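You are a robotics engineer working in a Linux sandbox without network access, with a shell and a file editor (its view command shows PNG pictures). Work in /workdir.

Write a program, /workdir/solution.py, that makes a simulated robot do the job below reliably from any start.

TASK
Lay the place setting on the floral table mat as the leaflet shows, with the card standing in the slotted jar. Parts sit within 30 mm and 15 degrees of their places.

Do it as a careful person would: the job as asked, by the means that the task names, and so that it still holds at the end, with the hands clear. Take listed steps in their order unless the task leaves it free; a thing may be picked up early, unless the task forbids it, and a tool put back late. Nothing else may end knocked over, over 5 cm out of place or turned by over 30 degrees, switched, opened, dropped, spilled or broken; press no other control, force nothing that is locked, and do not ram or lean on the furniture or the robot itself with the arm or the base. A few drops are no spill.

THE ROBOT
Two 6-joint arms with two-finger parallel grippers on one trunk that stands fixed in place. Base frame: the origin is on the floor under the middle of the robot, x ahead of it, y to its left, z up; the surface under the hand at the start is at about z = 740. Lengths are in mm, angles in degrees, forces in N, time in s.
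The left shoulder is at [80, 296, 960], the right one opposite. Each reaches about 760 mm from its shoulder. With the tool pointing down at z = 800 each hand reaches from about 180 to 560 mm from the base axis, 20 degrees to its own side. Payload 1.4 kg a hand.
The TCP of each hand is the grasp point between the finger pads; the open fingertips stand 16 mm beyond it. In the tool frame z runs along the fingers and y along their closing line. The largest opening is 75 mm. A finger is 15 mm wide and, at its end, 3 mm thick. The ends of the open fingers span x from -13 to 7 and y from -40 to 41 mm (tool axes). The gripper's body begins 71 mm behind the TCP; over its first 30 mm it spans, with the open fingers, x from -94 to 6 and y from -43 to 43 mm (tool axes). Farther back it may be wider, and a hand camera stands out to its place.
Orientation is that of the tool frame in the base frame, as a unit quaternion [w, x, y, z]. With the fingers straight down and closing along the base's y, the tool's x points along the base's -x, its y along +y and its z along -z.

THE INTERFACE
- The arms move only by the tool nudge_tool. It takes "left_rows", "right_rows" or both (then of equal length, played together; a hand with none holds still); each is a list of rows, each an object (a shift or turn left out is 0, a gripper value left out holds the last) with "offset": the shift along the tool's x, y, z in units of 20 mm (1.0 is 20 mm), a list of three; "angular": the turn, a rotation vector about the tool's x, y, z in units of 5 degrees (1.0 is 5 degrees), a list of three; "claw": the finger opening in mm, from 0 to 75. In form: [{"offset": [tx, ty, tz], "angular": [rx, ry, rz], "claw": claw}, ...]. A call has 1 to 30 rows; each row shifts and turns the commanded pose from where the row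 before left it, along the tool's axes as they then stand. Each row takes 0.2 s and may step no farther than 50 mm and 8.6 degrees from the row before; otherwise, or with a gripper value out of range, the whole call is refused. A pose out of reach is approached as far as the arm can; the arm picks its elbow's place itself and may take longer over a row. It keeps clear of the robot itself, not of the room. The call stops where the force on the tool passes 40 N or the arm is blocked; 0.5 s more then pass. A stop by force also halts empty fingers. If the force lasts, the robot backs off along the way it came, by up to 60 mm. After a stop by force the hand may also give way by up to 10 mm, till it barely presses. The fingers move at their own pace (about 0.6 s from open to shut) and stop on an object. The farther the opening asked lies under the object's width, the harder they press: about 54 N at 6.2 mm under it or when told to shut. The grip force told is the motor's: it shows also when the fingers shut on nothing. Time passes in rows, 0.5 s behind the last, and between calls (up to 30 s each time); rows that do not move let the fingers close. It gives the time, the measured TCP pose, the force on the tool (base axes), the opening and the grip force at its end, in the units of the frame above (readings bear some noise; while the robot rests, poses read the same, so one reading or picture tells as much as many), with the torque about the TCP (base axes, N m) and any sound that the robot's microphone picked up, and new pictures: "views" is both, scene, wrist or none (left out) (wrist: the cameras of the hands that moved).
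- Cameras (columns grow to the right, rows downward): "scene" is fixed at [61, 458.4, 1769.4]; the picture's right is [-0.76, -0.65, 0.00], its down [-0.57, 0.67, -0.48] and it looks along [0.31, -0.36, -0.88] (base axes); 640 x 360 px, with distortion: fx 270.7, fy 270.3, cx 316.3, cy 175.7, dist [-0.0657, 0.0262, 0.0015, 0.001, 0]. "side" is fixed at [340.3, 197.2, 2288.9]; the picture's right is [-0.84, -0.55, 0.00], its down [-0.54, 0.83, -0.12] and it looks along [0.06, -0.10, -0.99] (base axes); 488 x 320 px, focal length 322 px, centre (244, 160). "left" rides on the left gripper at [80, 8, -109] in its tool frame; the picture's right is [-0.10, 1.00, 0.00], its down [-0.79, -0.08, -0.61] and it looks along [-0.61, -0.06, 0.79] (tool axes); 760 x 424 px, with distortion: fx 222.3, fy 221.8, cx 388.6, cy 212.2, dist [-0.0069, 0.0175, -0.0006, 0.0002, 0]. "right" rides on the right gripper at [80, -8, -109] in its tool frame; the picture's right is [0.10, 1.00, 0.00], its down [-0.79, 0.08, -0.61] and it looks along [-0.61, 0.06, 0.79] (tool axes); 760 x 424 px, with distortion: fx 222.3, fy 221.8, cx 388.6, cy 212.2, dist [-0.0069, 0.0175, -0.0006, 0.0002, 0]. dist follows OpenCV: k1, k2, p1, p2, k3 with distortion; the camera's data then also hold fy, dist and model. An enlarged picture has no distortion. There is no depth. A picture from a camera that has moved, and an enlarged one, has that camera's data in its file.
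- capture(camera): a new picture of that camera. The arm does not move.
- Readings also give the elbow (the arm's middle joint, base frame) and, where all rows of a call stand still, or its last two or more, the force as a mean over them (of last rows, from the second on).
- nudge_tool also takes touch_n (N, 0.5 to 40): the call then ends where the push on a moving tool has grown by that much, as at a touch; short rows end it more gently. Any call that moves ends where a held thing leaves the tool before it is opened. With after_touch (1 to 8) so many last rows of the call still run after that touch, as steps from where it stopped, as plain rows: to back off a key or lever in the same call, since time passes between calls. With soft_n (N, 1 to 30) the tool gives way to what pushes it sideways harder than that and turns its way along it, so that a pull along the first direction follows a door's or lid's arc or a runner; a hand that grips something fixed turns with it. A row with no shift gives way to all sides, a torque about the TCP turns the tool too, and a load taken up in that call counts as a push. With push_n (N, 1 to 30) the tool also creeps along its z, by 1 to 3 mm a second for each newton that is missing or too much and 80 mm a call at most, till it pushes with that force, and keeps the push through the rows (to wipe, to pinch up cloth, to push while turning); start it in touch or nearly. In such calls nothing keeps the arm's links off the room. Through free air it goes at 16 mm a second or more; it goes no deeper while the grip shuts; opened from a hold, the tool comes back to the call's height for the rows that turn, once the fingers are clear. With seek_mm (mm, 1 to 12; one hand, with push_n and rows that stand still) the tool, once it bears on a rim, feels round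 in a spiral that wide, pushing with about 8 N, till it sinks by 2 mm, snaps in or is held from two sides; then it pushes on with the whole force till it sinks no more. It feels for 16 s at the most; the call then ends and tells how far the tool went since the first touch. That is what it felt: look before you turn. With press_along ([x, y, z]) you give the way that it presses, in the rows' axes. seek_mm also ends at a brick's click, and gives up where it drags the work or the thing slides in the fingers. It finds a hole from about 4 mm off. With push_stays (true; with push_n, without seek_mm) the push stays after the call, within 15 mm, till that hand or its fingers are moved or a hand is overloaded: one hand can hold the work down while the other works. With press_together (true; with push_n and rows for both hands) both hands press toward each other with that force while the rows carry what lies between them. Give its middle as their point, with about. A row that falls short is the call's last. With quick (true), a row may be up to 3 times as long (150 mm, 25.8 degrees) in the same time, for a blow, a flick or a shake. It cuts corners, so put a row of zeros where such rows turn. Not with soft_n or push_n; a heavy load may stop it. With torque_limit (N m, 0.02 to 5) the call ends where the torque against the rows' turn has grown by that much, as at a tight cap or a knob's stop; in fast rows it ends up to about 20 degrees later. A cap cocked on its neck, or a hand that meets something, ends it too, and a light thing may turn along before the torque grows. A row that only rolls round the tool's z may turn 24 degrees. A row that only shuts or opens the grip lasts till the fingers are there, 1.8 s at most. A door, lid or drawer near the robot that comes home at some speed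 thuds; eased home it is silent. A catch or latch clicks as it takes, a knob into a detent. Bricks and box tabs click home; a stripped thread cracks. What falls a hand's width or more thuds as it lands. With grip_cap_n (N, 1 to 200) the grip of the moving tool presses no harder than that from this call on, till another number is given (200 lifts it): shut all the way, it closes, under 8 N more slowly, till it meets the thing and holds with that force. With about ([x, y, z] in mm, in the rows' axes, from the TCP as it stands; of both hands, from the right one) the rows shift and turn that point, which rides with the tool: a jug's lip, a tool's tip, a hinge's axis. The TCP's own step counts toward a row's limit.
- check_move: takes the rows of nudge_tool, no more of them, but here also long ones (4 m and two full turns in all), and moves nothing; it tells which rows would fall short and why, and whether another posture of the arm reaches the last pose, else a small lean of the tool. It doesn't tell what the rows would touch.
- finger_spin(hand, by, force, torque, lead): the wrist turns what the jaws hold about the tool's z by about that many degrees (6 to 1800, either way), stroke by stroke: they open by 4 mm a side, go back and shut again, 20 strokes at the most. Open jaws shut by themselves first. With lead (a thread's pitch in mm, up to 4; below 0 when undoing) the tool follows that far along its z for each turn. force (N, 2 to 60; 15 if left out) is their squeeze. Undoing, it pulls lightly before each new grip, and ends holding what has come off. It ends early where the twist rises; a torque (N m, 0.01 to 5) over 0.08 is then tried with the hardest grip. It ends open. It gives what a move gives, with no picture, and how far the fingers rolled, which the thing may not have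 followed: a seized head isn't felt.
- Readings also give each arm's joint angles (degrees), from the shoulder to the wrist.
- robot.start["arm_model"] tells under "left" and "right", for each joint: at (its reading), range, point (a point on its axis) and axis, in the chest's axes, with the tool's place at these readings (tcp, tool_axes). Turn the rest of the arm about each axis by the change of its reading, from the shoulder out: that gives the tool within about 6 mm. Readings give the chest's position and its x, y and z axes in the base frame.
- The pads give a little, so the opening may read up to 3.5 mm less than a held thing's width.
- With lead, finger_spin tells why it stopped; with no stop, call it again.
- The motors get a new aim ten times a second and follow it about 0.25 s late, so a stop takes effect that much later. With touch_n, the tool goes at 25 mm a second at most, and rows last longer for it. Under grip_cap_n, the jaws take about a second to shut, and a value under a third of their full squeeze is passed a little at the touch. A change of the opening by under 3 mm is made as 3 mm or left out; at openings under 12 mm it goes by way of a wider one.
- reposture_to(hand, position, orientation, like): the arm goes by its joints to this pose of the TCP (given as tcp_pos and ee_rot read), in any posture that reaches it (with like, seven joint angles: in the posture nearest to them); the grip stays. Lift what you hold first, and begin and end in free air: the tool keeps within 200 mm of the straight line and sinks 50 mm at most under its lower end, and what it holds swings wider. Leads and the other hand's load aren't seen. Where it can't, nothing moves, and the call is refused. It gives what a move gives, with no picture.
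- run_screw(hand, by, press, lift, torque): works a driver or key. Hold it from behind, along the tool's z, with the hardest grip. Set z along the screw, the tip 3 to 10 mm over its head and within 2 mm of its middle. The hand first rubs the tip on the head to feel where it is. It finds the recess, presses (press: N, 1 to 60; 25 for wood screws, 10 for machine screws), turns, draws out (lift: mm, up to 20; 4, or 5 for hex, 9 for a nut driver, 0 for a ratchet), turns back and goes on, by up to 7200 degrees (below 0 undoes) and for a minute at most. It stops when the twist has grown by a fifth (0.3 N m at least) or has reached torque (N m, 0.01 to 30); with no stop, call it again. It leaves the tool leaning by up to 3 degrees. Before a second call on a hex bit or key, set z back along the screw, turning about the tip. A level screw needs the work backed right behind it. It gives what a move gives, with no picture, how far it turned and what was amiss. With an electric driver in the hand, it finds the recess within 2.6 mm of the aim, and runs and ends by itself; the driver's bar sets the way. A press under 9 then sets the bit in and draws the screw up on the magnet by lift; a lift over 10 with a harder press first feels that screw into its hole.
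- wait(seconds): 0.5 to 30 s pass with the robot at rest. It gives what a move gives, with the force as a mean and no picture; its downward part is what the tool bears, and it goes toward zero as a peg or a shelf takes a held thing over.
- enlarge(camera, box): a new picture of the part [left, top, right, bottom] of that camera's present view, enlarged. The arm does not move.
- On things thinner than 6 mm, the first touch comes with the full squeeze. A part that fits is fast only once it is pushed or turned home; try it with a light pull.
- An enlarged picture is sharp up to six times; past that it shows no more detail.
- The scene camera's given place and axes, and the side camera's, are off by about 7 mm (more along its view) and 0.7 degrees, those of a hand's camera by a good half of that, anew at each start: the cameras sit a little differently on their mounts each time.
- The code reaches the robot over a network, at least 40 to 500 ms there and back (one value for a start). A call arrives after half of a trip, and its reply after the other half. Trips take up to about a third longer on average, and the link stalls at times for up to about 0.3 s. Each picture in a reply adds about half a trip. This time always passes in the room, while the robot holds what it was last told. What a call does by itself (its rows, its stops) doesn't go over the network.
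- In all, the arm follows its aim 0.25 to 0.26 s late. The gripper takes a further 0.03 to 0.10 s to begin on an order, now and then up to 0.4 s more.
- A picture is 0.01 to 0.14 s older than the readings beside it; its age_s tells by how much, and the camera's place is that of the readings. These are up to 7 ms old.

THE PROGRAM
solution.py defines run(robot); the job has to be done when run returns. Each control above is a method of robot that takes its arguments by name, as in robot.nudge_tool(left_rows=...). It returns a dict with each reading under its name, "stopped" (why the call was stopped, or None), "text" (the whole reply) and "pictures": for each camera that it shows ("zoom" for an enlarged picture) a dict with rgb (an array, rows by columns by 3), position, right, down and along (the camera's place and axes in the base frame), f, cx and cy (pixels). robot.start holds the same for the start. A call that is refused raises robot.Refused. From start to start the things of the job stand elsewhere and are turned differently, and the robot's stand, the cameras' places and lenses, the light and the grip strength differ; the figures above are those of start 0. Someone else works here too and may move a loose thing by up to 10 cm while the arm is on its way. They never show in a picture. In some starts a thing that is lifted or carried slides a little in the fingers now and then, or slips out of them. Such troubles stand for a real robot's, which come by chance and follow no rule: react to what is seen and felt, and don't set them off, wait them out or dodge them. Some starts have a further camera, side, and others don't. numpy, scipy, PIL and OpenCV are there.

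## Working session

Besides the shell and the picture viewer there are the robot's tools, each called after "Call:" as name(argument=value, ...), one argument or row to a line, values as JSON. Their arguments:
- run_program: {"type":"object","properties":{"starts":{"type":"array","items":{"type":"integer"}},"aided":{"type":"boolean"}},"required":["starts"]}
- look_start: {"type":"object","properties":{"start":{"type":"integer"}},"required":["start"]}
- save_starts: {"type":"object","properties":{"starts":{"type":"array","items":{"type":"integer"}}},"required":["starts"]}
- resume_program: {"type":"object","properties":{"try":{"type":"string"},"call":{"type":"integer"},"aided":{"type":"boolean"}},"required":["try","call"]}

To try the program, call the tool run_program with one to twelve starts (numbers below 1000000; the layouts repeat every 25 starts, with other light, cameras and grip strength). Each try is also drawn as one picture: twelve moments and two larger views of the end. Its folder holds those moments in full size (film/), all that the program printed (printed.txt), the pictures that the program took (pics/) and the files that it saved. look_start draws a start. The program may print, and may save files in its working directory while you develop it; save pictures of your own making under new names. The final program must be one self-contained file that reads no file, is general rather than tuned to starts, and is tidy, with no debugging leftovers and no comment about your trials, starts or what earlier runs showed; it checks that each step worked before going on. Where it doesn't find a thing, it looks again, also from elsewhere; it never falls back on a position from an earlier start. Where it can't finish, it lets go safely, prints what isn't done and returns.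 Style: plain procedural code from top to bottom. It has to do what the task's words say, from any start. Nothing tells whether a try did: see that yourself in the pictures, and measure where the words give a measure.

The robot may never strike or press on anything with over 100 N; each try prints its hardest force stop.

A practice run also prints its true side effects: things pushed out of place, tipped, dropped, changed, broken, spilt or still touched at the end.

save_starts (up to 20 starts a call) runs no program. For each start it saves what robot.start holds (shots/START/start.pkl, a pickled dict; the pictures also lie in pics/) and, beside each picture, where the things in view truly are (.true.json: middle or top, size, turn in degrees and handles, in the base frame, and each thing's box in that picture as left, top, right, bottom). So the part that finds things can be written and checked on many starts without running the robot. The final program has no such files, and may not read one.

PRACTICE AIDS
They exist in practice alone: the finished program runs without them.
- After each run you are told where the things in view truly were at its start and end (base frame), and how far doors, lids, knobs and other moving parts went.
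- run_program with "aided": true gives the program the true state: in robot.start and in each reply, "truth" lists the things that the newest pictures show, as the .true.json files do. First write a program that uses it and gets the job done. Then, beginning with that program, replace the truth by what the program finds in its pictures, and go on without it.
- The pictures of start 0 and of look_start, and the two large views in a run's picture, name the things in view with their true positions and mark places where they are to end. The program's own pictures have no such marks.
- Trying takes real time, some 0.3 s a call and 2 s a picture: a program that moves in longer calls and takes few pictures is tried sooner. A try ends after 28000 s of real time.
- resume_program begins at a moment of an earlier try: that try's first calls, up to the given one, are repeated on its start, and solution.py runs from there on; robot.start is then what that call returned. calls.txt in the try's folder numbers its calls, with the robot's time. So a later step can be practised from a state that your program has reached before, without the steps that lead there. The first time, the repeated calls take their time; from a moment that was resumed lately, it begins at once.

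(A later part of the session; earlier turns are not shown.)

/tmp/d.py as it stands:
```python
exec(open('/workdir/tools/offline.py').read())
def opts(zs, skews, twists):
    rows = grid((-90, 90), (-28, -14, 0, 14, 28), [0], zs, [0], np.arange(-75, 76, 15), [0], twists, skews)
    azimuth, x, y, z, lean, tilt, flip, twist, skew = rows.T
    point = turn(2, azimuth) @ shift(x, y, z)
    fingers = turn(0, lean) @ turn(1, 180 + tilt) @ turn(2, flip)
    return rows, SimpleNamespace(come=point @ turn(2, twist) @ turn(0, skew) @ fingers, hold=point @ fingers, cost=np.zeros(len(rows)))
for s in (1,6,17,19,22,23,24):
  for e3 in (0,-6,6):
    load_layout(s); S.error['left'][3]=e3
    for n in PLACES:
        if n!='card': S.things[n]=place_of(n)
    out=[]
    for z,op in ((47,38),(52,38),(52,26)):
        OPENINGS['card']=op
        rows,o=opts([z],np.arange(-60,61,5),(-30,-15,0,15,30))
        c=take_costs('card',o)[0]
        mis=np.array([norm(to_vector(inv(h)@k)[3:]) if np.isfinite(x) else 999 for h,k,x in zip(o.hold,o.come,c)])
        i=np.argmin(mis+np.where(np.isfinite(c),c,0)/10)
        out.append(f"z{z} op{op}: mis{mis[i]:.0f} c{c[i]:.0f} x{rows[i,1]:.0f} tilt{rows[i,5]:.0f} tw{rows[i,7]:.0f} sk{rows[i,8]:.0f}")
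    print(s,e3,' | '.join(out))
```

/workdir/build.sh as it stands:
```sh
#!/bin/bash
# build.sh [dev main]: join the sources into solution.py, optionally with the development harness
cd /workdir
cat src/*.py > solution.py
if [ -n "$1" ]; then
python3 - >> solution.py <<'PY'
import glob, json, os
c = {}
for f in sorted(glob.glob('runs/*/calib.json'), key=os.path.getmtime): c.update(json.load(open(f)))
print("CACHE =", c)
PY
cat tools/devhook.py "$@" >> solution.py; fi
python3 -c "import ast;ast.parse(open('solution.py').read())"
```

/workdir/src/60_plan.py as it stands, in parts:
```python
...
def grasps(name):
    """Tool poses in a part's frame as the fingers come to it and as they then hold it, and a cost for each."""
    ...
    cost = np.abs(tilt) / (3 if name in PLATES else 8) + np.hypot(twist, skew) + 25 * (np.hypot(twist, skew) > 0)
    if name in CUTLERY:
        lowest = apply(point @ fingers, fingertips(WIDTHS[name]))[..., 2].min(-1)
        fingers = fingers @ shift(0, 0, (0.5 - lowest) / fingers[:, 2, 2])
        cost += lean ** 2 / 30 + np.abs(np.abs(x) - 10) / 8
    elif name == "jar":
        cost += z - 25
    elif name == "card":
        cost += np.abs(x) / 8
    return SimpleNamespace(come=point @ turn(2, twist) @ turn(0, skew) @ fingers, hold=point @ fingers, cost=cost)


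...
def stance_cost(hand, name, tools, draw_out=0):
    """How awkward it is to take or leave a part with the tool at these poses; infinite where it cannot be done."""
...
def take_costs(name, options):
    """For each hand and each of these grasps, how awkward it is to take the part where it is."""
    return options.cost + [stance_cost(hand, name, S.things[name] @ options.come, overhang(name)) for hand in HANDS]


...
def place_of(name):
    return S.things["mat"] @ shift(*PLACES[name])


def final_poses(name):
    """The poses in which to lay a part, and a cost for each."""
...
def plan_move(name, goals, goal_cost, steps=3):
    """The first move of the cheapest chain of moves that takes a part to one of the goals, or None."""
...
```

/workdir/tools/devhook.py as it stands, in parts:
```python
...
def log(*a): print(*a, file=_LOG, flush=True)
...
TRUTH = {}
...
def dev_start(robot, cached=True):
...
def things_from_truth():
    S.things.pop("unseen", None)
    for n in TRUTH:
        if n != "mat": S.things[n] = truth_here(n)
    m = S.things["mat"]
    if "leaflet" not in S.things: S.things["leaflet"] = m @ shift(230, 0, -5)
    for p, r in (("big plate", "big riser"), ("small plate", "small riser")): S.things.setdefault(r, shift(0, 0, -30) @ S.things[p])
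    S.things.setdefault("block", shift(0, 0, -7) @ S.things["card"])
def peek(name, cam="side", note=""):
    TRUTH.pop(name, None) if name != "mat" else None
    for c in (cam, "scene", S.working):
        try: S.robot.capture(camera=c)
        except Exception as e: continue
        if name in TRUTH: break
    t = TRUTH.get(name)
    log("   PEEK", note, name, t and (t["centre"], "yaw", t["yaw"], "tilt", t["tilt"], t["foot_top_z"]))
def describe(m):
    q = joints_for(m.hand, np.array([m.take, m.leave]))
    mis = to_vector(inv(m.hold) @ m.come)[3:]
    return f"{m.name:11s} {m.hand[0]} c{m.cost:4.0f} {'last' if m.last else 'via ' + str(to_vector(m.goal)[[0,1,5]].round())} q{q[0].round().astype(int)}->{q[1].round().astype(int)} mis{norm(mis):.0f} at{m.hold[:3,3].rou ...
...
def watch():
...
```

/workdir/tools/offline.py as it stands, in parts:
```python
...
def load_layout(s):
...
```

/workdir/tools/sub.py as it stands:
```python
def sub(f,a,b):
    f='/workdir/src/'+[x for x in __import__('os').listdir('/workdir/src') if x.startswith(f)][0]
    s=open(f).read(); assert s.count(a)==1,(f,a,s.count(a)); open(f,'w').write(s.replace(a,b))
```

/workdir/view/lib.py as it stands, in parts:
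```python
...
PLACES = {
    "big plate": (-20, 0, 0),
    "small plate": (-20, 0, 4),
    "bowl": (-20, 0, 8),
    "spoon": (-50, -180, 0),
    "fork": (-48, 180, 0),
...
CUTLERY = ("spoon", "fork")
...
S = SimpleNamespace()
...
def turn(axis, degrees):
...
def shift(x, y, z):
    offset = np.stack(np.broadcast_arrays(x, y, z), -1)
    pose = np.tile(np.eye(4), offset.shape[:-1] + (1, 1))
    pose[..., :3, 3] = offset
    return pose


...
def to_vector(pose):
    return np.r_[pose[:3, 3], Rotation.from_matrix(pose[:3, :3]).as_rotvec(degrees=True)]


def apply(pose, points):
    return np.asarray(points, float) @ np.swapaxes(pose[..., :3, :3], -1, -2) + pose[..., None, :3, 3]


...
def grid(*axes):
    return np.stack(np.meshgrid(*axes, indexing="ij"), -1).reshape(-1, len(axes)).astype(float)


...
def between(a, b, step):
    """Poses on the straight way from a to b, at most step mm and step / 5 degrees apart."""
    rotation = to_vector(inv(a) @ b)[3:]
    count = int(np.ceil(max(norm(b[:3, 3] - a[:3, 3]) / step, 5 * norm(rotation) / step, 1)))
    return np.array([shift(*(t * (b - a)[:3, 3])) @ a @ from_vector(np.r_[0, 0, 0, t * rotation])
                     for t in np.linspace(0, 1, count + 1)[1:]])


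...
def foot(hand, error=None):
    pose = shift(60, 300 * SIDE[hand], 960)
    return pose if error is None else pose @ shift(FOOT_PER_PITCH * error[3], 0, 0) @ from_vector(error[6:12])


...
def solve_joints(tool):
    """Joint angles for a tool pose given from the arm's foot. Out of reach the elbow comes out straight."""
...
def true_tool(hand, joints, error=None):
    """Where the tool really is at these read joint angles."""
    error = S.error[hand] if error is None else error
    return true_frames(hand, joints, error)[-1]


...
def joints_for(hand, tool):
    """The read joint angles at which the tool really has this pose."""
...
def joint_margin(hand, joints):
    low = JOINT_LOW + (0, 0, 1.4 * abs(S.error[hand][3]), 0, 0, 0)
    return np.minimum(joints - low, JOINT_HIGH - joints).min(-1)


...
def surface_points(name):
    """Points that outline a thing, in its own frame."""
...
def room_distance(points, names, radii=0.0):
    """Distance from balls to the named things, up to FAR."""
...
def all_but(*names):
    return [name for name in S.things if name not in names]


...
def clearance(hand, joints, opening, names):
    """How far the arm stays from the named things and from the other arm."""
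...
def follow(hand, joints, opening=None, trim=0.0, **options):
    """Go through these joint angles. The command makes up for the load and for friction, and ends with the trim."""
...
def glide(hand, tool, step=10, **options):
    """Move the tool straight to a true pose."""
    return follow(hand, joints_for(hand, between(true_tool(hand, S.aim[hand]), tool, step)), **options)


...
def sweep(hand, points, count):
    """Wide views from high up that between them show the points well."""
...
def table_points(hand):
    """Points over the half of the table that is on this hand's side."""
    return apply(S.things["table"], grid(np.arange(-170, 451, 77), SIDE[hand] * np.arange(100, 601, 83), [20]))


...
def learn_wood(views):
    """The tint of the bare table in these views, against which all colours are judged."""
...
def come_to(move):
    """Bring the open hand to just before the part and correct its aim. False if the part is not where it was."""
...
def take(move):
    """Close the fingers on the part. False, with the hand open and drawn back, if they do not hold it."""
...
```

```bash
cd /workdir; cat > /tmp/d3.py <<'EOF'
exec(open('/tmp/d.py').read().split('for s in')[0])
for s in (1,6,17,19,22,23,24,0,3,8,20):
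  for e3 in (0,-6):
    load_layout(s); S.error['left'][3]=e3
    for n in PLACES:
        if n!='card': S.things[n]=place_of(n)
    rows,o=opts([47],[0],[0]); L=final_poses('card')[0][0]@o.hold
    ok=np.isfinite(stance_cost('left','card',L)); H=o.hold[ok]; rows=rows[ok]
    C=S.things['card']; out=[]
    G=grid(np.arange(-150,1,10),np.arange(-60,61,15),np.arange(-66,67,11),(0,10,20,30)); G=np.vstack([np.zeros(4),G])
    P=shift(G[:,0],G[:,1],0)@C@turn(2,G[:,2])
    free=room_distance(apply(shift(0,0,-7)@P,surface_points('block')),all_but('card','block','table')).min(-1)>3
    G=G[free]; P=P[free]@shift(-20,0,-7)@turn(1,-G[:,3])@shift(20,0,7)
    T=P[:,None]@H
    q=solve_joints(inv(foot('left',S.error['left']))@T); near=joint_margin('left',q-S.error['left'][:6])>0
    m=np.full(near.shape,-1.); m[near]=joint_margin('left',joints_for('left',T[near]))
    good=(m>2).any(1); d=np.hypot(G[:,0],G[:,1])
    def best(mask,key):
        mask=mask&good
        return str(G[mask][key[mask].argmin()].astype(int)) if mask.any() else '-'
    print(s,e3,'within limits',best((d<=36)&(abs(G[:,2])<=22),G[:,3]*10+d/10+abs(G[:,2])/10),'| tilt0 yaw22',best((G[:,3]==0)&(abs(G[:,2])<=22),d),'| tilt10 yaw22',best((G[:,3]==10)&(abs(G[:,2])<=22),d),'| tilt0 any',best(G[:,3]==0,d+abs(G[:,2])))
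EOF
python3 /tmp/d3.py; python3 - <<'EOF'
import cv2,glob,json
fs=sorted(glob.glob('/workdir/runs/024_start73/pics/*zoom*.png'))
print(fs[-6:])
ims=[cv2.resize(cv2.imread(f),(570,318)) for f in fs[-6:]]
import numpy as np
cv2.imwrite('/workdir/view/a.png',np.vstack([np.hstack(ims[:3]),np.hstack(ims[3:])]))
EOF
```

```text
1 0 within limits [-10   0   0  20] | tilt0 yaw22 [-70 -60  22   0] | tilt10 yaw22 [-50   0  22  10] | tilt0 any [ 0  0 44  0]
1 -6 within limits [ 0  0 22 30] | tilt0 yaw22 [-140   60   22    0] | tilt10 yaw22 [-90  60  22  10] | tilt0 any [ 0  0 55  0]
6 0 within limits [-10   0  22   0] | tilt0 yaw22 [-10   0  22   0] | tilt10 yaw22 [  0   0 -22  10] | tilt0 any [-10   0  22   0]
6 -6 within limits [-10   0  22  10] | tilt0 yaw22 [-50   0  22   0] | tilt10 yaw22 [-10   0  22  10] | tilt0 any [-10   0  33   0]
17 0 within limits [-30  15 -22  10] | tilt0 yaw22 [-80   0 -22   0] | tilt10 yaw22 [-30  15 -22  10] | tilt0 any [ 0  0 44  0]
17 -6 within limits [-10   0   0  30] | tilt0 yaw22 [-110  -45   22    0] | tilt10 yaw22 [-80 -30  22  10] | tilt0 any [-10   0  55   0]
19 0 within limits [ 0  0 22  0] | tilt0 yaw22 [ 0  0 22  0] | tilt10 yaw22 [  0   0 -22  10] | tilt0 any [ 0  0 22  0]
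19 -6 within limits [-10   0  22  10] | tilt0 yaw22 [-40   0  22   0] | tilt10 yaw22 [-10   0  22  10] | tilt0 any [ 0  0 33  0]
22 0 within limits [ 0  0 11 20] | tilt0 yaw22 - | tilt10 yaw22 [-40   0  11  10] | tilt0 any [-10   0  55   0]
22 -6 within limits - | tilt0 yaw22 - | tilt10 yaw22 - | tilt0 any [ 0  0 66  0]
23 0 within limits [-30   0  22  10] | tilt0 yaw22 [-60   0  22   0] | tilt10 yaw22 [-30   0  22  10] | tilt0 any [-10   0  33   0]
23 -6 within limits [ 0  0 22 30] | tilt0 yaw22 [-100    0   22    0] | tilt10 yaw22 [-70   0  22  10] | tilt0 any [-10   0  44   0]
24 0 within limits [-10   0   0   0] | tilt0 yaw22 [ 0  0 11  0] | tilt10 yaw22 [ 0  0  0 10] | tilt0 any [-10   0   0   0]
24 -6 within limits [-10   0  11   0] | tilt0 yaw22 [ 0  0 22  0] | tilt10 yaw22 [ 0  0 11 10] | tilt0 any [-10   0  11   0]
0 0 within limits [0 0 0 0] | tilt0 yaw22 [0 0 0 0] | tilt10 yaw22 [  0   0 -22  10] | tilt0 any [0 0 0 0]
0 -6 within limits [ 0  0 11  0] | tilt0 yaw22 [ 0  0 11  0] | tilt10 yaw22 [  0   0 -22  10] | tilt0 any [ 0  0 11  0]
3 0 within limits [0 0 0 0] | tilt0 yaw22 [0 0 0 0] | tilt10 yaw22 [  0   0 -22  10] | tilt0 any [0 0 0 0]
3 -6 within limits [0 0 0 0] | tilt0 yaw22 [0 0 0 0] | tilt10 yaw22 [  0   0 -11  10] | tilt0 any [0 0 0 0]
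8 0 within limits [-20   0   0   0] | tilt0 yaw22 [-20   0 -22   0] | tilt10 yaw22 [  0   0 -22  10] | tilt0 any [-20   0   0   0]
8 -6 within limits [-30   0   0  10] | tilt0 yaw22 [-70  30   0   0] | tilt10 yaw22 [-30   0   0  10] | tilt0 any [ 0  0 55  0]
20 0 within limits [-10   0   0   0] | tilt0 yaw22 [  0   0 -22   0] | tilt10 yaw22 [  0   0 -22  10] | tilt0 any [-10   0   0   0]
20 -6 within limits [-20   0   0  10] | tilt0 yaw22 [-70   0 -22   0] | tilt10 yaw22 [-20   0   0  10] | tilt0 any [ 0  0 55  0]
['/workdir/runs/024_start73/pics/164_zoom.png', '/workdir/runs/024_start73/pics/169_zoom.png', '/workdir/runs/024_start73/pics/178_zoom.png', '/workdir/runs/024_start73/pics/188_zoom.png', '/workdir/runs/024_start73/pics/190_zoom.png', '/workdir/runs/024_start73/pics/191_zoom.png']
```

View /workdir/view/a.png

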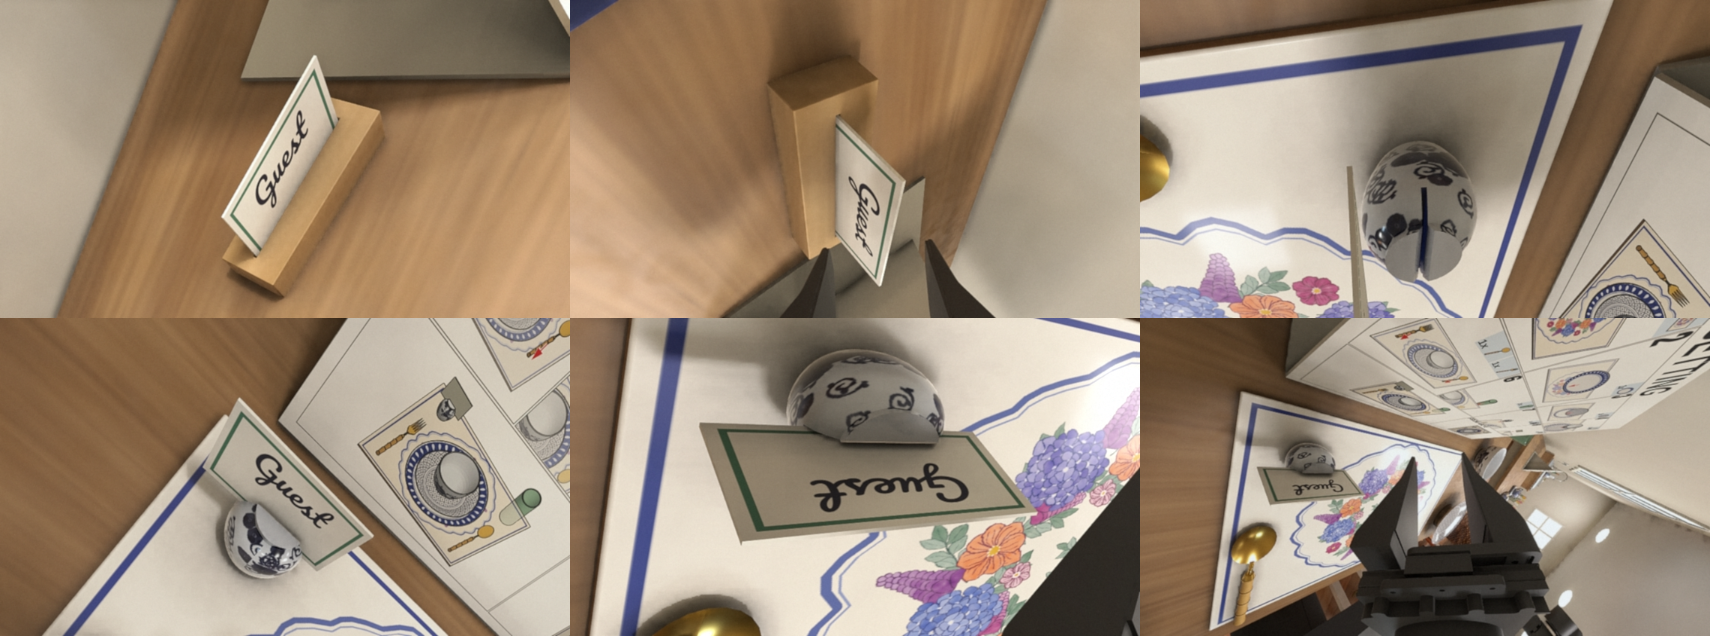

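```bash
cd /workdir; cat > /tmp/e.py <<'EOF'
exec(open('/workdir/tools/sub.py').read())
sub('60','''        cost += np.abs(x) / 8
''','''        cost += np.abs(x) / 8 + np.abs(twist) / 2
''')
EOF
python3 /tmp/e.py; cat > tools/main_card2.py <<'EOF'
@guarded
def run(robot):
    dev_start(robot); things_from_truth(); watch()
    S.wood["left"] = S.wood["right"] = learn_wood(sweep("left", table_points("left"), 2))
    real = dict(S.things)
    for n in (*CUTLERY, "jar"): S.things[n] = place_of(n)
    S.things["card"] = real["card"]
    move = plan_move("card", *final_poses("card"), 1)
    S.things = real; peek("block"); b0 = dict(TRUTH.get("block") or TRUTH["card"])
    come_to(move); take(move); peek("card"); peek("block")
    hand = move.hand
    here = true_tool(hand, S.aim[hand]); axis = (here @ inv(move.hold))[:3, 2]
    if VARIANT == 1: corners = [shift(*(55 * axis)) @ here]
    if VARIANT == 2:
        d = axis * (1, 1, 0); d = d / max(norm(d), 0.2)
        corners = [shift(*(40 * d + (0, 0, 28))) @ here]
    corners = [here] + corners
    follow(hand, joints_for(hand, np.concatenate([between(a, b, STEP) for a, b in zip(corners, corners[1:])]))); peek("card"); peek("block")
    glide(hand, shift(0, 0, 50) @ corners[-1], 10); peek("card"); peek("block"); b1 = TRUTH["block"]
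    log("RESULT", describe(move)[-25:], np.subtract(b1["centre"], b0["centre"])[:2], b1["yaw"] - b0["yaw"], b1["tilt"])
EOF
echo "VARIANT, STEP = 1, 5" > /tmp/v.py; ./build.sh tools/main_card2.py /tmp/v.py
```

```text
(no output)
```

Call:
run_program(
  starts=[51,67,72,73,6,24],
  aided=true,
)

```text
start 51: the program ran to its end; ended at 37 s after 23 calls; force stops 0; side effects: lay card is still touched; picture: runs/026_start51/film.png
truly, at the start (base frame, mm): blue-rimmed plate middle [329.0, 330.0, 780.0], turned -61.0 degrees; small lattice plate middle [289.0, -454.0, 780.0], turned -111.0 degrees; blue floral bowl middle [541.0, -349.0, 774.0], turned -22.0 degrees; bamboo fork middle [784.0, 195.0, 746.0], turned -57.0 degrees; bamboo spoon middle [568.0, 407.0, 764.0], turned -8.0 degrees; green glass middle [708.0, -473.0, 790.0], turned -43.0 degrees; slotted jar middle [581.0, 233.0, 761.0], turned -110.0 degrees; green-edged card middle [687.0, 182.0, 774.0], turned -111.0 degrees; floral table mat middle [416.0, -50.0, 742.0], turned -90.0 degrees; plate riser middle [289.0, -454.0, 755.0], turned -111.0 degrees; cutlery rest middle [600.0, 418.0, 749.0], turned -88.0 degrees
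truly, at the end (base frame, mm): blue-rimmed plate middle [329.0, 330.0, 780.0], turned -61.0 degrees; small lattice plate middle [289.0, -454.0, 780.0], turned -111.0 degrees; blue floral bowl middle [541.0, -349.0, 774.0], turned -22.0 degrees; bamboo fork middle [799.0, 190.0, 746.0], turned -45.0 degrees; bamboo spoon middle [568.0, 407.0, 764.0], turned -8.0 degrees; green glass middle [708.0, -473.0, 790.0], turned -43.0 degrees; slotted jar middle [581.0, 233.0, 761.0], turned -110.0 degrees; green-edged card middle [669.0, 184.0, 865.0], turned -111.0 degrees; card block middle [702.0, 227.0, 750.0], turned -96.0 degrees; cutlery rest middle [600.0, 418.0, 749.0], turned -88.0 degrees; place setting leaflet middle [758.0, -143.0, 873.0], turned -89.0 degrees; floral table mat middle [416.0, -50.0, 742.0], turned -90.0 degrees

start 67: the program ran to its end; ended at 26 s after 7 calls; force stops 0; side effects: none; picture: runs/026_start67/film.png
truly, at the start (base frame, mm): blue-rimmed plate middle [277.0, 394.0, 780.0], turned -77.0 degrees; small lattice plate middle [254.0, -368.0, 780.0], turned -97.0 degrees; blue floral bowl middle [494.0, -313.0, 774.0], turned 89.0 degrees; bamboo fork middle [512.0, 453.0, 764.0], turned 179.0 degrees; bamboo spoon middle [566.0, 453.0, 764.0], turned 179.0 degrees; green glass middle [493.0, -451.0, 790.0], turned -36.0 degrees; slotted jar middle [540.0, 316.0, 761.0], turned -176.0 degrees; green-edged card middle [710.0, 232.0, 774.0], turned -103.0 degrees; plate riser middle [277.0, 394.0, 755.0], turned -77.0 degrees; plate riser middle [254.0, -368.0, 755.0], turned -97.0 degrees; cutlery rest middle [539.0, 450.0, 749.0], turned -91.0 degrees; floral table mat middle [366.0, 0.0, 742.0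], turned -90.0 degrees
truly, at the end (base frame, mm): blue-rimmed plate middle [277.0, 394.0, 780.0], turned -77.0 degrees; small lattice plate middle [254.0, -368.0, 780.0], turned -97.0 degrees; blue floral bowl middle [494.0, -313.0, 774.0], turned 89.0 degrees; bamboo fork middle [512.0, 453.0, 764.0], turned 179.0 degrees; bamboo spoon middle [566.0, 453.0, 764.0], turned 179.0 degrees; green glass middle [493.0, -451.0, 790.0], turned -36.0 degrees; slotted jar middle [540.0, 316.0, 761.0], turned -176.0 degrees; green-edged card middle [710.0, 232.0, 774.0], turned -103.0 degrees; cutlery rest middle [539.0, 450.0, 749.0], turned -91.0 degrees; card block middle [710.0, 232.0, 750.0], turned -103.0 degrees
Traceback (most recent call last):
  File "solution.py", line 1842, in run
    try: main(robot)
         ~~~~^^^^^^^
  File "solution.py", line 1887, in run
    come_to(move); take(move); peek("card"); peek("block")
    ~~~~~~~^^^^^^
  File "solution.py", line 1859, in w
    try: r = f(*a, **k)
             ~^^^^^^^^^
  File "solution.py", line 1417, in come_to
    hand, name = move.hand, move.name
                 ^^^^^^^^^
AttributeError: 'NoneType' object has no attribute 'hand'

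start 72: the program ran to its end; ended at 44 s after 24 calls; force stops 0; side effects: lay card is still touched; picture: runs/026_start72/film.png
truly, at the start (base frame, mm): blue-rimmed plate middle [301.0, 375.0, 780.0], turned -97.0 degrees; small lattice plate middle [291.0, -425.0, 780.0], turned -98.0 degrees; blue floral bowl middle [576.0, -366.0, 774.0], turned -178.0 degrees; bamboo fork middle [782.0, 326.0, 746.0], turned -61.0 degrees; bamboo spoon middle [569.0, 373.0, 764.0], turned 176.0 degrees; green glass middle [636.0, -517.0, 790.0], turned 128.0 degrees; slotted jar middle [578.0, 230.0, 761.0], turned -74.0 degrees; green-edged card middle [675.0, 308.0, 774.0], turned -122.0 degrees; plate riser middle [301.0, 375.0, 755.0], turned -97.0 degrees; floral table mat middle [416.0, -50.0, 742.0], turned -90.0 degrees; cutlery rest middle [542.0, 371.0, 749.0], turned -94.0 degrees; card block middle [675.0, 308.0, 750.0], turned -122.0 degrees; plate riser middle [291.0, -425.0, 755.0], turned -98.0 degrees
truly, at the end (base frame, mm): blue-rimmed plate middle [301.0, 375.0, 780.0], turned -97.0 degrees; small lattice plate middle [291.0, -425.0, 780.0], turned -98.0 degrees; blue floral bowl middle [576.0, -366.0, 774.0], turned -178.0 degrees; bamboo fork middle [799.0, 321.0, 746.0], turned -47.0 degrees; bamboo spoon middle [569.0, 373.0, 764.0], turned 176.0 degrees; green glass middle [636.0, -517.0, 790.0], turned 128.0 degrees; slotted jar middle [578.0, 230.0, 761.0], turned -74.0 degrees; green-edged card middle [656.0, 311.0, 880.0], turned -110.0 degrees; card block middle [679.0, 303.0, 750.0], turned -110.0 degrees; cutlery rest middle [542.0, 371.0, 749.0], turned -94.0 degrees; plate riser middle [291.0, -425.0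, 755.0], turned -98.0 degrees; place setting leaflet middle [751.0, -34.0, 873.0], turned -93.0 degrees; plate riser middle [301.0, 375.0, 755.0], turned -97.0 degrees

start 73: the program ran to its end; ended at 49 s after 25 calls; force stops 0; side effects: lay card is still touched; picture: runs/026_start73/film.png
truly, at the start (base frame, mm): blue-rimmed plate middle [302.0, 308.0, 780.0], turned -91.0 degrees; small lattice plate middle [318.0, -443.0, 780.0], turned -80.0 degrees; blue floral bowl middle [593.0, -451.0, 774.0], turned -95.0 degrees; bamboo fork middle [706.0, 396.0, 750.0], turned 97.0 degrees; bamboo spoon middle [458.0, 85.0, 751.0], turned -116.0 degrees; green glass middle [729.0, -523.0, 790.0], turned 128.0 degrees; slotted jar middle [500.0, 271.0, 761.0], turned -100.0 degrees; green-edged card middle [725.0, 185.0, 774.0], turned -99.0 degrees; floral table mat middle [416.0, -100.0, 742.0], turned -90.0 degrees; plate riser middle [318.0, -443.0, 755.0], turned -80.0 degrees; place setting leaflet middle [722.0, -101.0, 873.0], turned -87.0 degrees
truly, at the end (base frame, mm): blue-rimmed plate middle [302.0, 308.0, 780.0], turned -91.0 degrees; small lattice plate middle [318.0, -443.0, 780.0], turned -80.0 degrees; blue floral bowl middle [593.0, -451.0, 774.0], turned -95.0 degrees; bamboo fork middle [706.0, 396.0, 750.0], turned 97.0 degrees; bamboo spoon middle [458.0, 85.0, 751.0], turned -116.0 degrees; green glass middle [729.0, -523.0, 790.0], turned 128.0 degrees; green-edged card middle [707.0, 184.0, 864.0], turned -86.0 degrees; card block middle [728.0, 112.0, 753.0], turned -116.0 degrees; cutlery rest middle [633.0, 358.0, 749.0], turned -82.0 degrees; place setting leaflet middle [722.0, -101.0,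 873.0], turned -87.0 degrees; floral table mat middle [416.0, -100.0, 742.0], turned -90.0 degrees

start 6: the program ran to its end; ended at 41 s after 23 calls; force stops 0; side effects: lay card is still touched; picture: runs/026_start6/film.png
truly, at the start (base frame, mm): blue-rimmed plate middle [298.0, 384.0, 780.0], turned -118.0 degrees; small lattice plate middle [298.0, -300.0, 780.0], turned -85.0 degrees; blue floral bowl middle [497.0, -302.0, 774.0], turned 177.0 degrees; bamboo fork middle [589.0, 510.0, 764.0], turned -164.0 degrees; bamboo spoon middle [660.0, 565.0, 754.0], turned -173.0 degrees; green glass middle [349.0, -480.0, 790.0], turned 44.0 degrees; slotted jar middle [535.0, 337.0, 761.0], turned -109.0 degrees; green-edged card middle [658.0, 340.0, 774.0], turned -85.0 degrees; plate riser middle [298.0, -300.0, 755.0], turned -85.0 degrees; floral table mat middle [366.0, 50.0, 742.0], turned -90.0 degrees; card block middle [658.0, 340.0, 750.0], turned -85.0 degrees; cutlery rest middle [616.0, 515.0, 749.0], turned -74.0 degrees
truly, at the end (base frame, mm): blue-rimmed plate middle [298.0, 384.0, 780.0], turned -118.0 degrees; small lattice plate middle [298.0, -300.0, 780.0], turned -85.0 degrees; blue floral bowl middle [497.0, -302.0, 774.0], turned 177.0 degrees; bamboo fork middle [589.0, 510.0, 764.0], turned -164.0 degrees; bamboo spoon middle [660.0, 565.0, 754.0], turned -173.0 degrees; green glass middle [349.0, -480.0, 790.0], turned 44.0 degrees; slotted jar middle [535.0, 337.0, 761.0], turned -109.0 degrees; green-edged card middle [641.0, 337.0, 873.0], turned -85.0 degrees; card block middle [668.0, 340.0, 750.0], turned -85.0 degrees; cutlery rest middle [616.0, 515.0, 749.0], turned -74.0 degrees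; plate riser middle [298.0, -300.0, 755.0], turned -85.0 degrees; place setting leaflet middle [682.0, 52.0, 873.0], turned -91.0 degrees; floral table mat middle [366.0, 50.0, 742.0], turned -90.0 degrees

start 24: the program ran to its end; ended at 41 s after 19 calls; force stops 0; side effects: lay card is still touched; picture: runs/026_start24/film.png
truly, at the start (base frame, mm): blue-rimmed plate middle [301.0, 342.0, 780.0], turned -92.0 degrees; small lattice plate middle [325.0, -451.0, 780.0], turned -78.0 degrees; blue floral bowl middle [553.0, -415.0, 774.0], turned 101.0 degrees; bamboo fork middle [512.0, 119.0, 751.0], turned -93.0 degrees; bamboo spoon middle [715.0, 383.0, 749.0], turned -85.0 degrees; green glass middle [621.0, -581.0, 790.0], turned 61.0 degrees; slotted jar middle [486.0, 225.0, 761.0], turned -86.0 degrees; green-edged card middle [695.0, 220.0, 774.0], turned -69.0 degrees; floral table mat middle [416.0, -50.0, 742.0], turned -90.0 degrees; plate riser middle [325.0, -451.0, 755.0], turned -78.0 degrees
truly, at the end (base frame, mm): blue-rimmed plate middle [301.0, 342.0, 780.0], turned -92.0 degrees; small lattice plate middle [325.0, -451.0, 780.0], turned -78.0 degrees; blue floral bowl middle [553.0, -415.0, 774.0], turned 101.0 degrees; bamboo fork middle [512.0, 119.0, 751.0], turned -93.0 degrees; bamboo spoon middle [715.0, 383.0, 749.0], turned -85.0 degrees; green glass middle [621.0, -581.0, 790.0], turned 61.0 degrees; slotted jar middle [486.0, 225.0, 761.0], turned -86.0 degrees; green-edged card middle [682.0, 215.0, 873.0], turned -69.0 degrees; card block middle [702.0, 224.0, 750.0], turned -71.0 degrees; cutlery rest middle [595.0, 409.0, 749.0], turned -105.0 degrees; place setting leaflet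 middle [782.0, -62.0, 873.0], turned -90.0 degrees; floral table mat middle [416.0, -50.0, 742.0], turned -90.0 degrees
```

```bash
cd /workdir; for s in 51 67 72 73 6 24; do grep  "^plan_move\|PEEK\|RESULT\|Error" runs/026_start$s/log.txt | cut -c1-140; done
```

```text
plan_move @7 card        l c  67 last q[ -3  70  47  28   9 -75]->[ -15   56   58   65   -1 -104] mis35 at[ 0. 14. 47.] out0 (2s)
   PEEK  block ([687.0, 182.0, 750.0], 'yaw', -111.0, 'tilt', 0, [740.0, 760.0])
   PEEK  card ([705.0, 174.0, 783.0], 'yaw', -110.0, 'tilt', 36, [760.0, 806.0])
   PEEK  block ([720.0, 169.0, 759.0], 'yaw', -110.0, 'tilt', 32, [740.0, 778.0])
   PEEK  card ([669.0, 182.0, 811.0], 'yaw', -111.0, 'tilt', 34, [787.0, 834.0])
   PEEK  block ([693.0, 179.0, 770.0], 'yaw', -99.0, 'tilt', 25, [740.0, 799.0])
   PEEK  card ([669.0, 184.0, 865.0], 'yaw', -111.0, 'tilt', 34, [842.0, 888.0])
   PEEK  block ([702.0, 227.0, 750.0], 'yaw', -96.0, 'tilt', 0, [740.0, 760.0])
RESULT 04] mis35 at[ 0. 14. 49.] [15. 45.] 15.0 0
plan_move @6 card NONE (10s)
   PEEK  block ([710.0, 232.0, 750.0], 'yaw', -103.0, 'tilt', 0, [740.0, 760.0])
AttributeError: 'NoneType' object has no attribute 'hand'
plan_move @9 card        l c  76 last q[  4  64  53  37  25 109]->[-21  57  55  57  15  64] mis30 at[ 0.  0. 47.] out0 (2s)
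   PEEK  block ([675.0, 308.0, 750.0], 'yaw', -122.0, 'tilt', 0, [740.0, 760.0])
   PEEK  card ([682.0, 306.0, 780.0], 'yaw', -109.0, 'tilt', 27, [755.0, 805.0])
   PEEK  block ([692.0, 302.0, 757.0], 'yaw', -110.0, 'tilt', 25, [740.0, 775.0])
   PEEK  card ([655.0, 310.0, 826.0], 'yaw', -110.0, 'tilt', 27, [800.0, 851.0])
   PEEK  block ([679.0, 303.0, 750.0], 'yaw', -110.0, 'tilt', 0, [740.0, 760.0])
   PEEK  card ([656.0, 311.0, 880.0], 'yaw', -110.0, 'tilt', 27, [855.0, 905.0])
   PEEK  block ([679.0, 303.0, 750.0], 'yaw', -110.0, 'tilt', 0, [740.0, 760.0])
RESULT 64] mis30 at[ 0.  0. 47.] [ 4. -5.] 12.0 0
plan_move @6 card        l c  77 last q[-7 73 43 22 25 82]->[-21  56  58  51  29  67] mis37 at[ 0.  0. 47.] out0 (4s)
   PEEK  block ([725.0, 185.0, 750.0], 'yaw', -99.0, 'tilt', 0, [740.0, 760.0])
   PEEK  card ([744.0, 182.0, 781.0], 'yaw', -86.0, 'tilt', 36, [758.0, 805.0])
   PEEK  block ([760.0, 183.0, 759.0], 'yaw', -87.0, 'tilt', 33, [740.0, 779.0])
   PEEK  card ([706.0, 185.0, 814.0], 'yaw', -86.0, 'tilt', 34, [789.0, 838.0])
   PEEK  block ([732.0, 181.0, 772.0], 'yaw', -99.0, 'tilt', 29, [740.0, 803.0])
   PEEK  card ([707.0, 184.0, 864.0], 'yaw', -86.0, 'tilt', 34, [840.0, 889.0])
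   PEEK  block ([728.0, 112.0, 753.0], 'yaw', -116.0, 'tilt', 3, [740.0, 766.0])
RESULT 67] mis37 at[ 0.  0. 48.] [  3. -73.] -17.0 3
plan_move @6 card        l c  55 last q[  8  65  56  34   2 -88]->[ -5  45  80  58   1 -95] mis28 at[ 0.  0. 47.] out0 (3s)
   PEEK  block ([658.0, 340.0, 750.0], 'yaw', -85.0, 'tilt', 0, [740.0, 760.0])
   PEEK  card ([668.0, 340.0, 780.0], 'yaw', -85.0, 'tilt', 28, [755.0, 805.0])
   PEEK  block ([680.0, 341.0, 757.0], 'yaw', -85.0, 'tilt', 25, [740.0, 775.0])
   PEEK  card ([641.0, 336.0, 824.0], 'yaw', -85.0, 'tilt', 28, [799.0, 848.0])
   PEEK  block ([668.0, 340.0, 750.0], 'yaw', -85.0, 'tilt', 0, [740.0, 760.0])
   PEEK  card ([641.0, 337.0, 873.0], 'yaw', -85.0, 'tilt', 27, [848.0, 898.0])
   PEEK  block ([668.0, 340.0, 750.0], 'yaw', -85.0, 'tilt', 0, [740.0, 760.0])
RESULT 95] mis28 at[ 0.  0. 47.] [10.  0.] 0.0 0
plan_move @6 card        l c  53 last q[-2 71 46 26 33 59]->[-11  55  66  50  44  69] mis21 at[ 0.  0. 47.] out0 (2s)
   PEEK  block ([695.0, 220.0, 750.0], 'yaw', -69.0, 'tilt', 0, [740.0, 760.0])
   PEEK  card ([703.0, 220.0, 780.0], 'yaw', -69.0, 'tilt', 21, [754.0, 806.0])
   PEEK  block ([712.0, 223.0, 756.0], 'yaw', -69.0, 'tilt', 18, [740.0, 771.0])
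   PEEK  card ([682.0, 216.0, 824.0], 'yaw', -69.0, 'tilt', 21, [798.0, 850.0])
   PEEK  block ([702.0, 224.0, 750.0], 'yaw', -71.0, 'tilt', 0, [740.0, 760.0])
   PEEK  card ([682.0, 215.0, 873.0], 'yaw', -69.0, 'tilt', 20, [847.0, 900.0])
   PEEK  block ([702.0, 224.0, 750.0], 'yaw', -71.0, 'tilt', 0, [740.0, 760.0])
RESULT 69] mis21 at[ 0.  0. 47.] [7. 4.] -2.0 0
```

```bash
cd /workdir; cat > /tmp/d4.py <<'EOF'
exec(open('/workdir/tools/offline.py').read())
D=pickle.load(open('runs/026_start67/views.pkl','rb')); load_layout(17); S.error=D['error']; S.things=D['things']
for n in (*CUTLERY, "jar"): S.things[n] = place_of(n)
_f=find_way
def find_way(*a):
    r=_f(*a); print('  way',S.load is not None,r is not None,a[1].round(),a[2].round(),clearance(a[0],np.array(a[1:3]),a[3],S.things)); return r
o=grasps('card'); print(np.isfinite(take_costs('card',o)).sum(1)); 
m=plan_move('card',*final_poses('card'),1); print(m and describe(m))
for n in S.things: print(n,to_vector(S.things[n]))
EOF
python3 /tmp/d4.py | cut -c1-150 | tail -42
```

```text
[37  0]
  way True False [  2.  67.  59.  11.  11. -80.] [ -9.  47.  69.  70.  -0. -99.] [-20.8   9.2]
  way True False [ -1.  64.  67.   6.  -1. -90.] [ -9.  47.  69.  70.  -0. -99.] [-18.7   9.2]
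  way True False [  0.  66.  61.  10.  10. -81.] [ -11.   48.   68.   70.   -0. -100.] [-20.8   9.2]
  way True False [ -3.  63.  68.   6.  -2. -91.] [ -11.   48.   68.   70.   -0. -100.] [-18.3   9.2]
  way True False [  3.  69.  56.  13.  12. -79.] [ -8.  47.  70.  69.  -0. -97.] [-20.8   9.2]
  way True False [  0.  64.  65.   7.   1. -89.] [ -8.  47.  70.  69.  -0. -97.] [-19.    9.2]
  way True False [  3.  69.  58.  10.  18. -87.] [ -4.  47.  74.  64.  15. -94.] [-18.6   9.2]
  way True False [  1.  65.  63.   7.   4. -73.] [ -15.   51.   61.   78.  -15. -105.] [-20.6   9.2]
  way True False [ -1.  63.  66.   5.  -6. -82.] [ -13.   50.   63.   76.  -15. -103.] [-20.9   9.2]
  way True False [ 2. 65. 68. -1. 37. 83.] [-2. 46. 75. 63. 45. 87.] [-22.3   9.2]
  way True False [ 0. 64. 70. -3. 36. 82.] [-4. 46. 75. 60. 44. 85.] [-22.2   9.2]
None
trunk [0. 0. 0. 0. 0. 0.]
mat [366.9  -0.1 745.    0.    0.   -0. ]
walls [366.9  -0.1 740.    0.    0.   -0. ]
table [366.9  -0.1 740.    0.    0.   -0. ]
big plate [278.2 393.9 770.    0.    0.   13. ]
small plate [ 254.6 -368.1  770.     0.     0.    -7. ]
bowl [ 494.7 -313.2  740.5    0.     0.   179. ]
fork [319.  179.9 745.    0.    0.   -0. ]
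spoon [ 316.8 -180.1  745.     0.     0.    -0. ]
glass [ 493.5 -451.2  740.     0.     0.    54. ]
jar [487.  169.8 745.    0.    0.   -0. ]
big riser [278.2 393.9 740.    0.    0.   13. ]
small riser [ 254.6 -368.1  740.     0.     0.    -7. ]
rest [540.3 449.7 740.    0.    0.   -1. ]
leaflet [596.9  -0.3 740.    0.    0.   -0. ]
block [711.1 231.6 739.5   0.    0.  -13. ]
card [711.1 231.6 746.5   0.    0.  -13. ]
```

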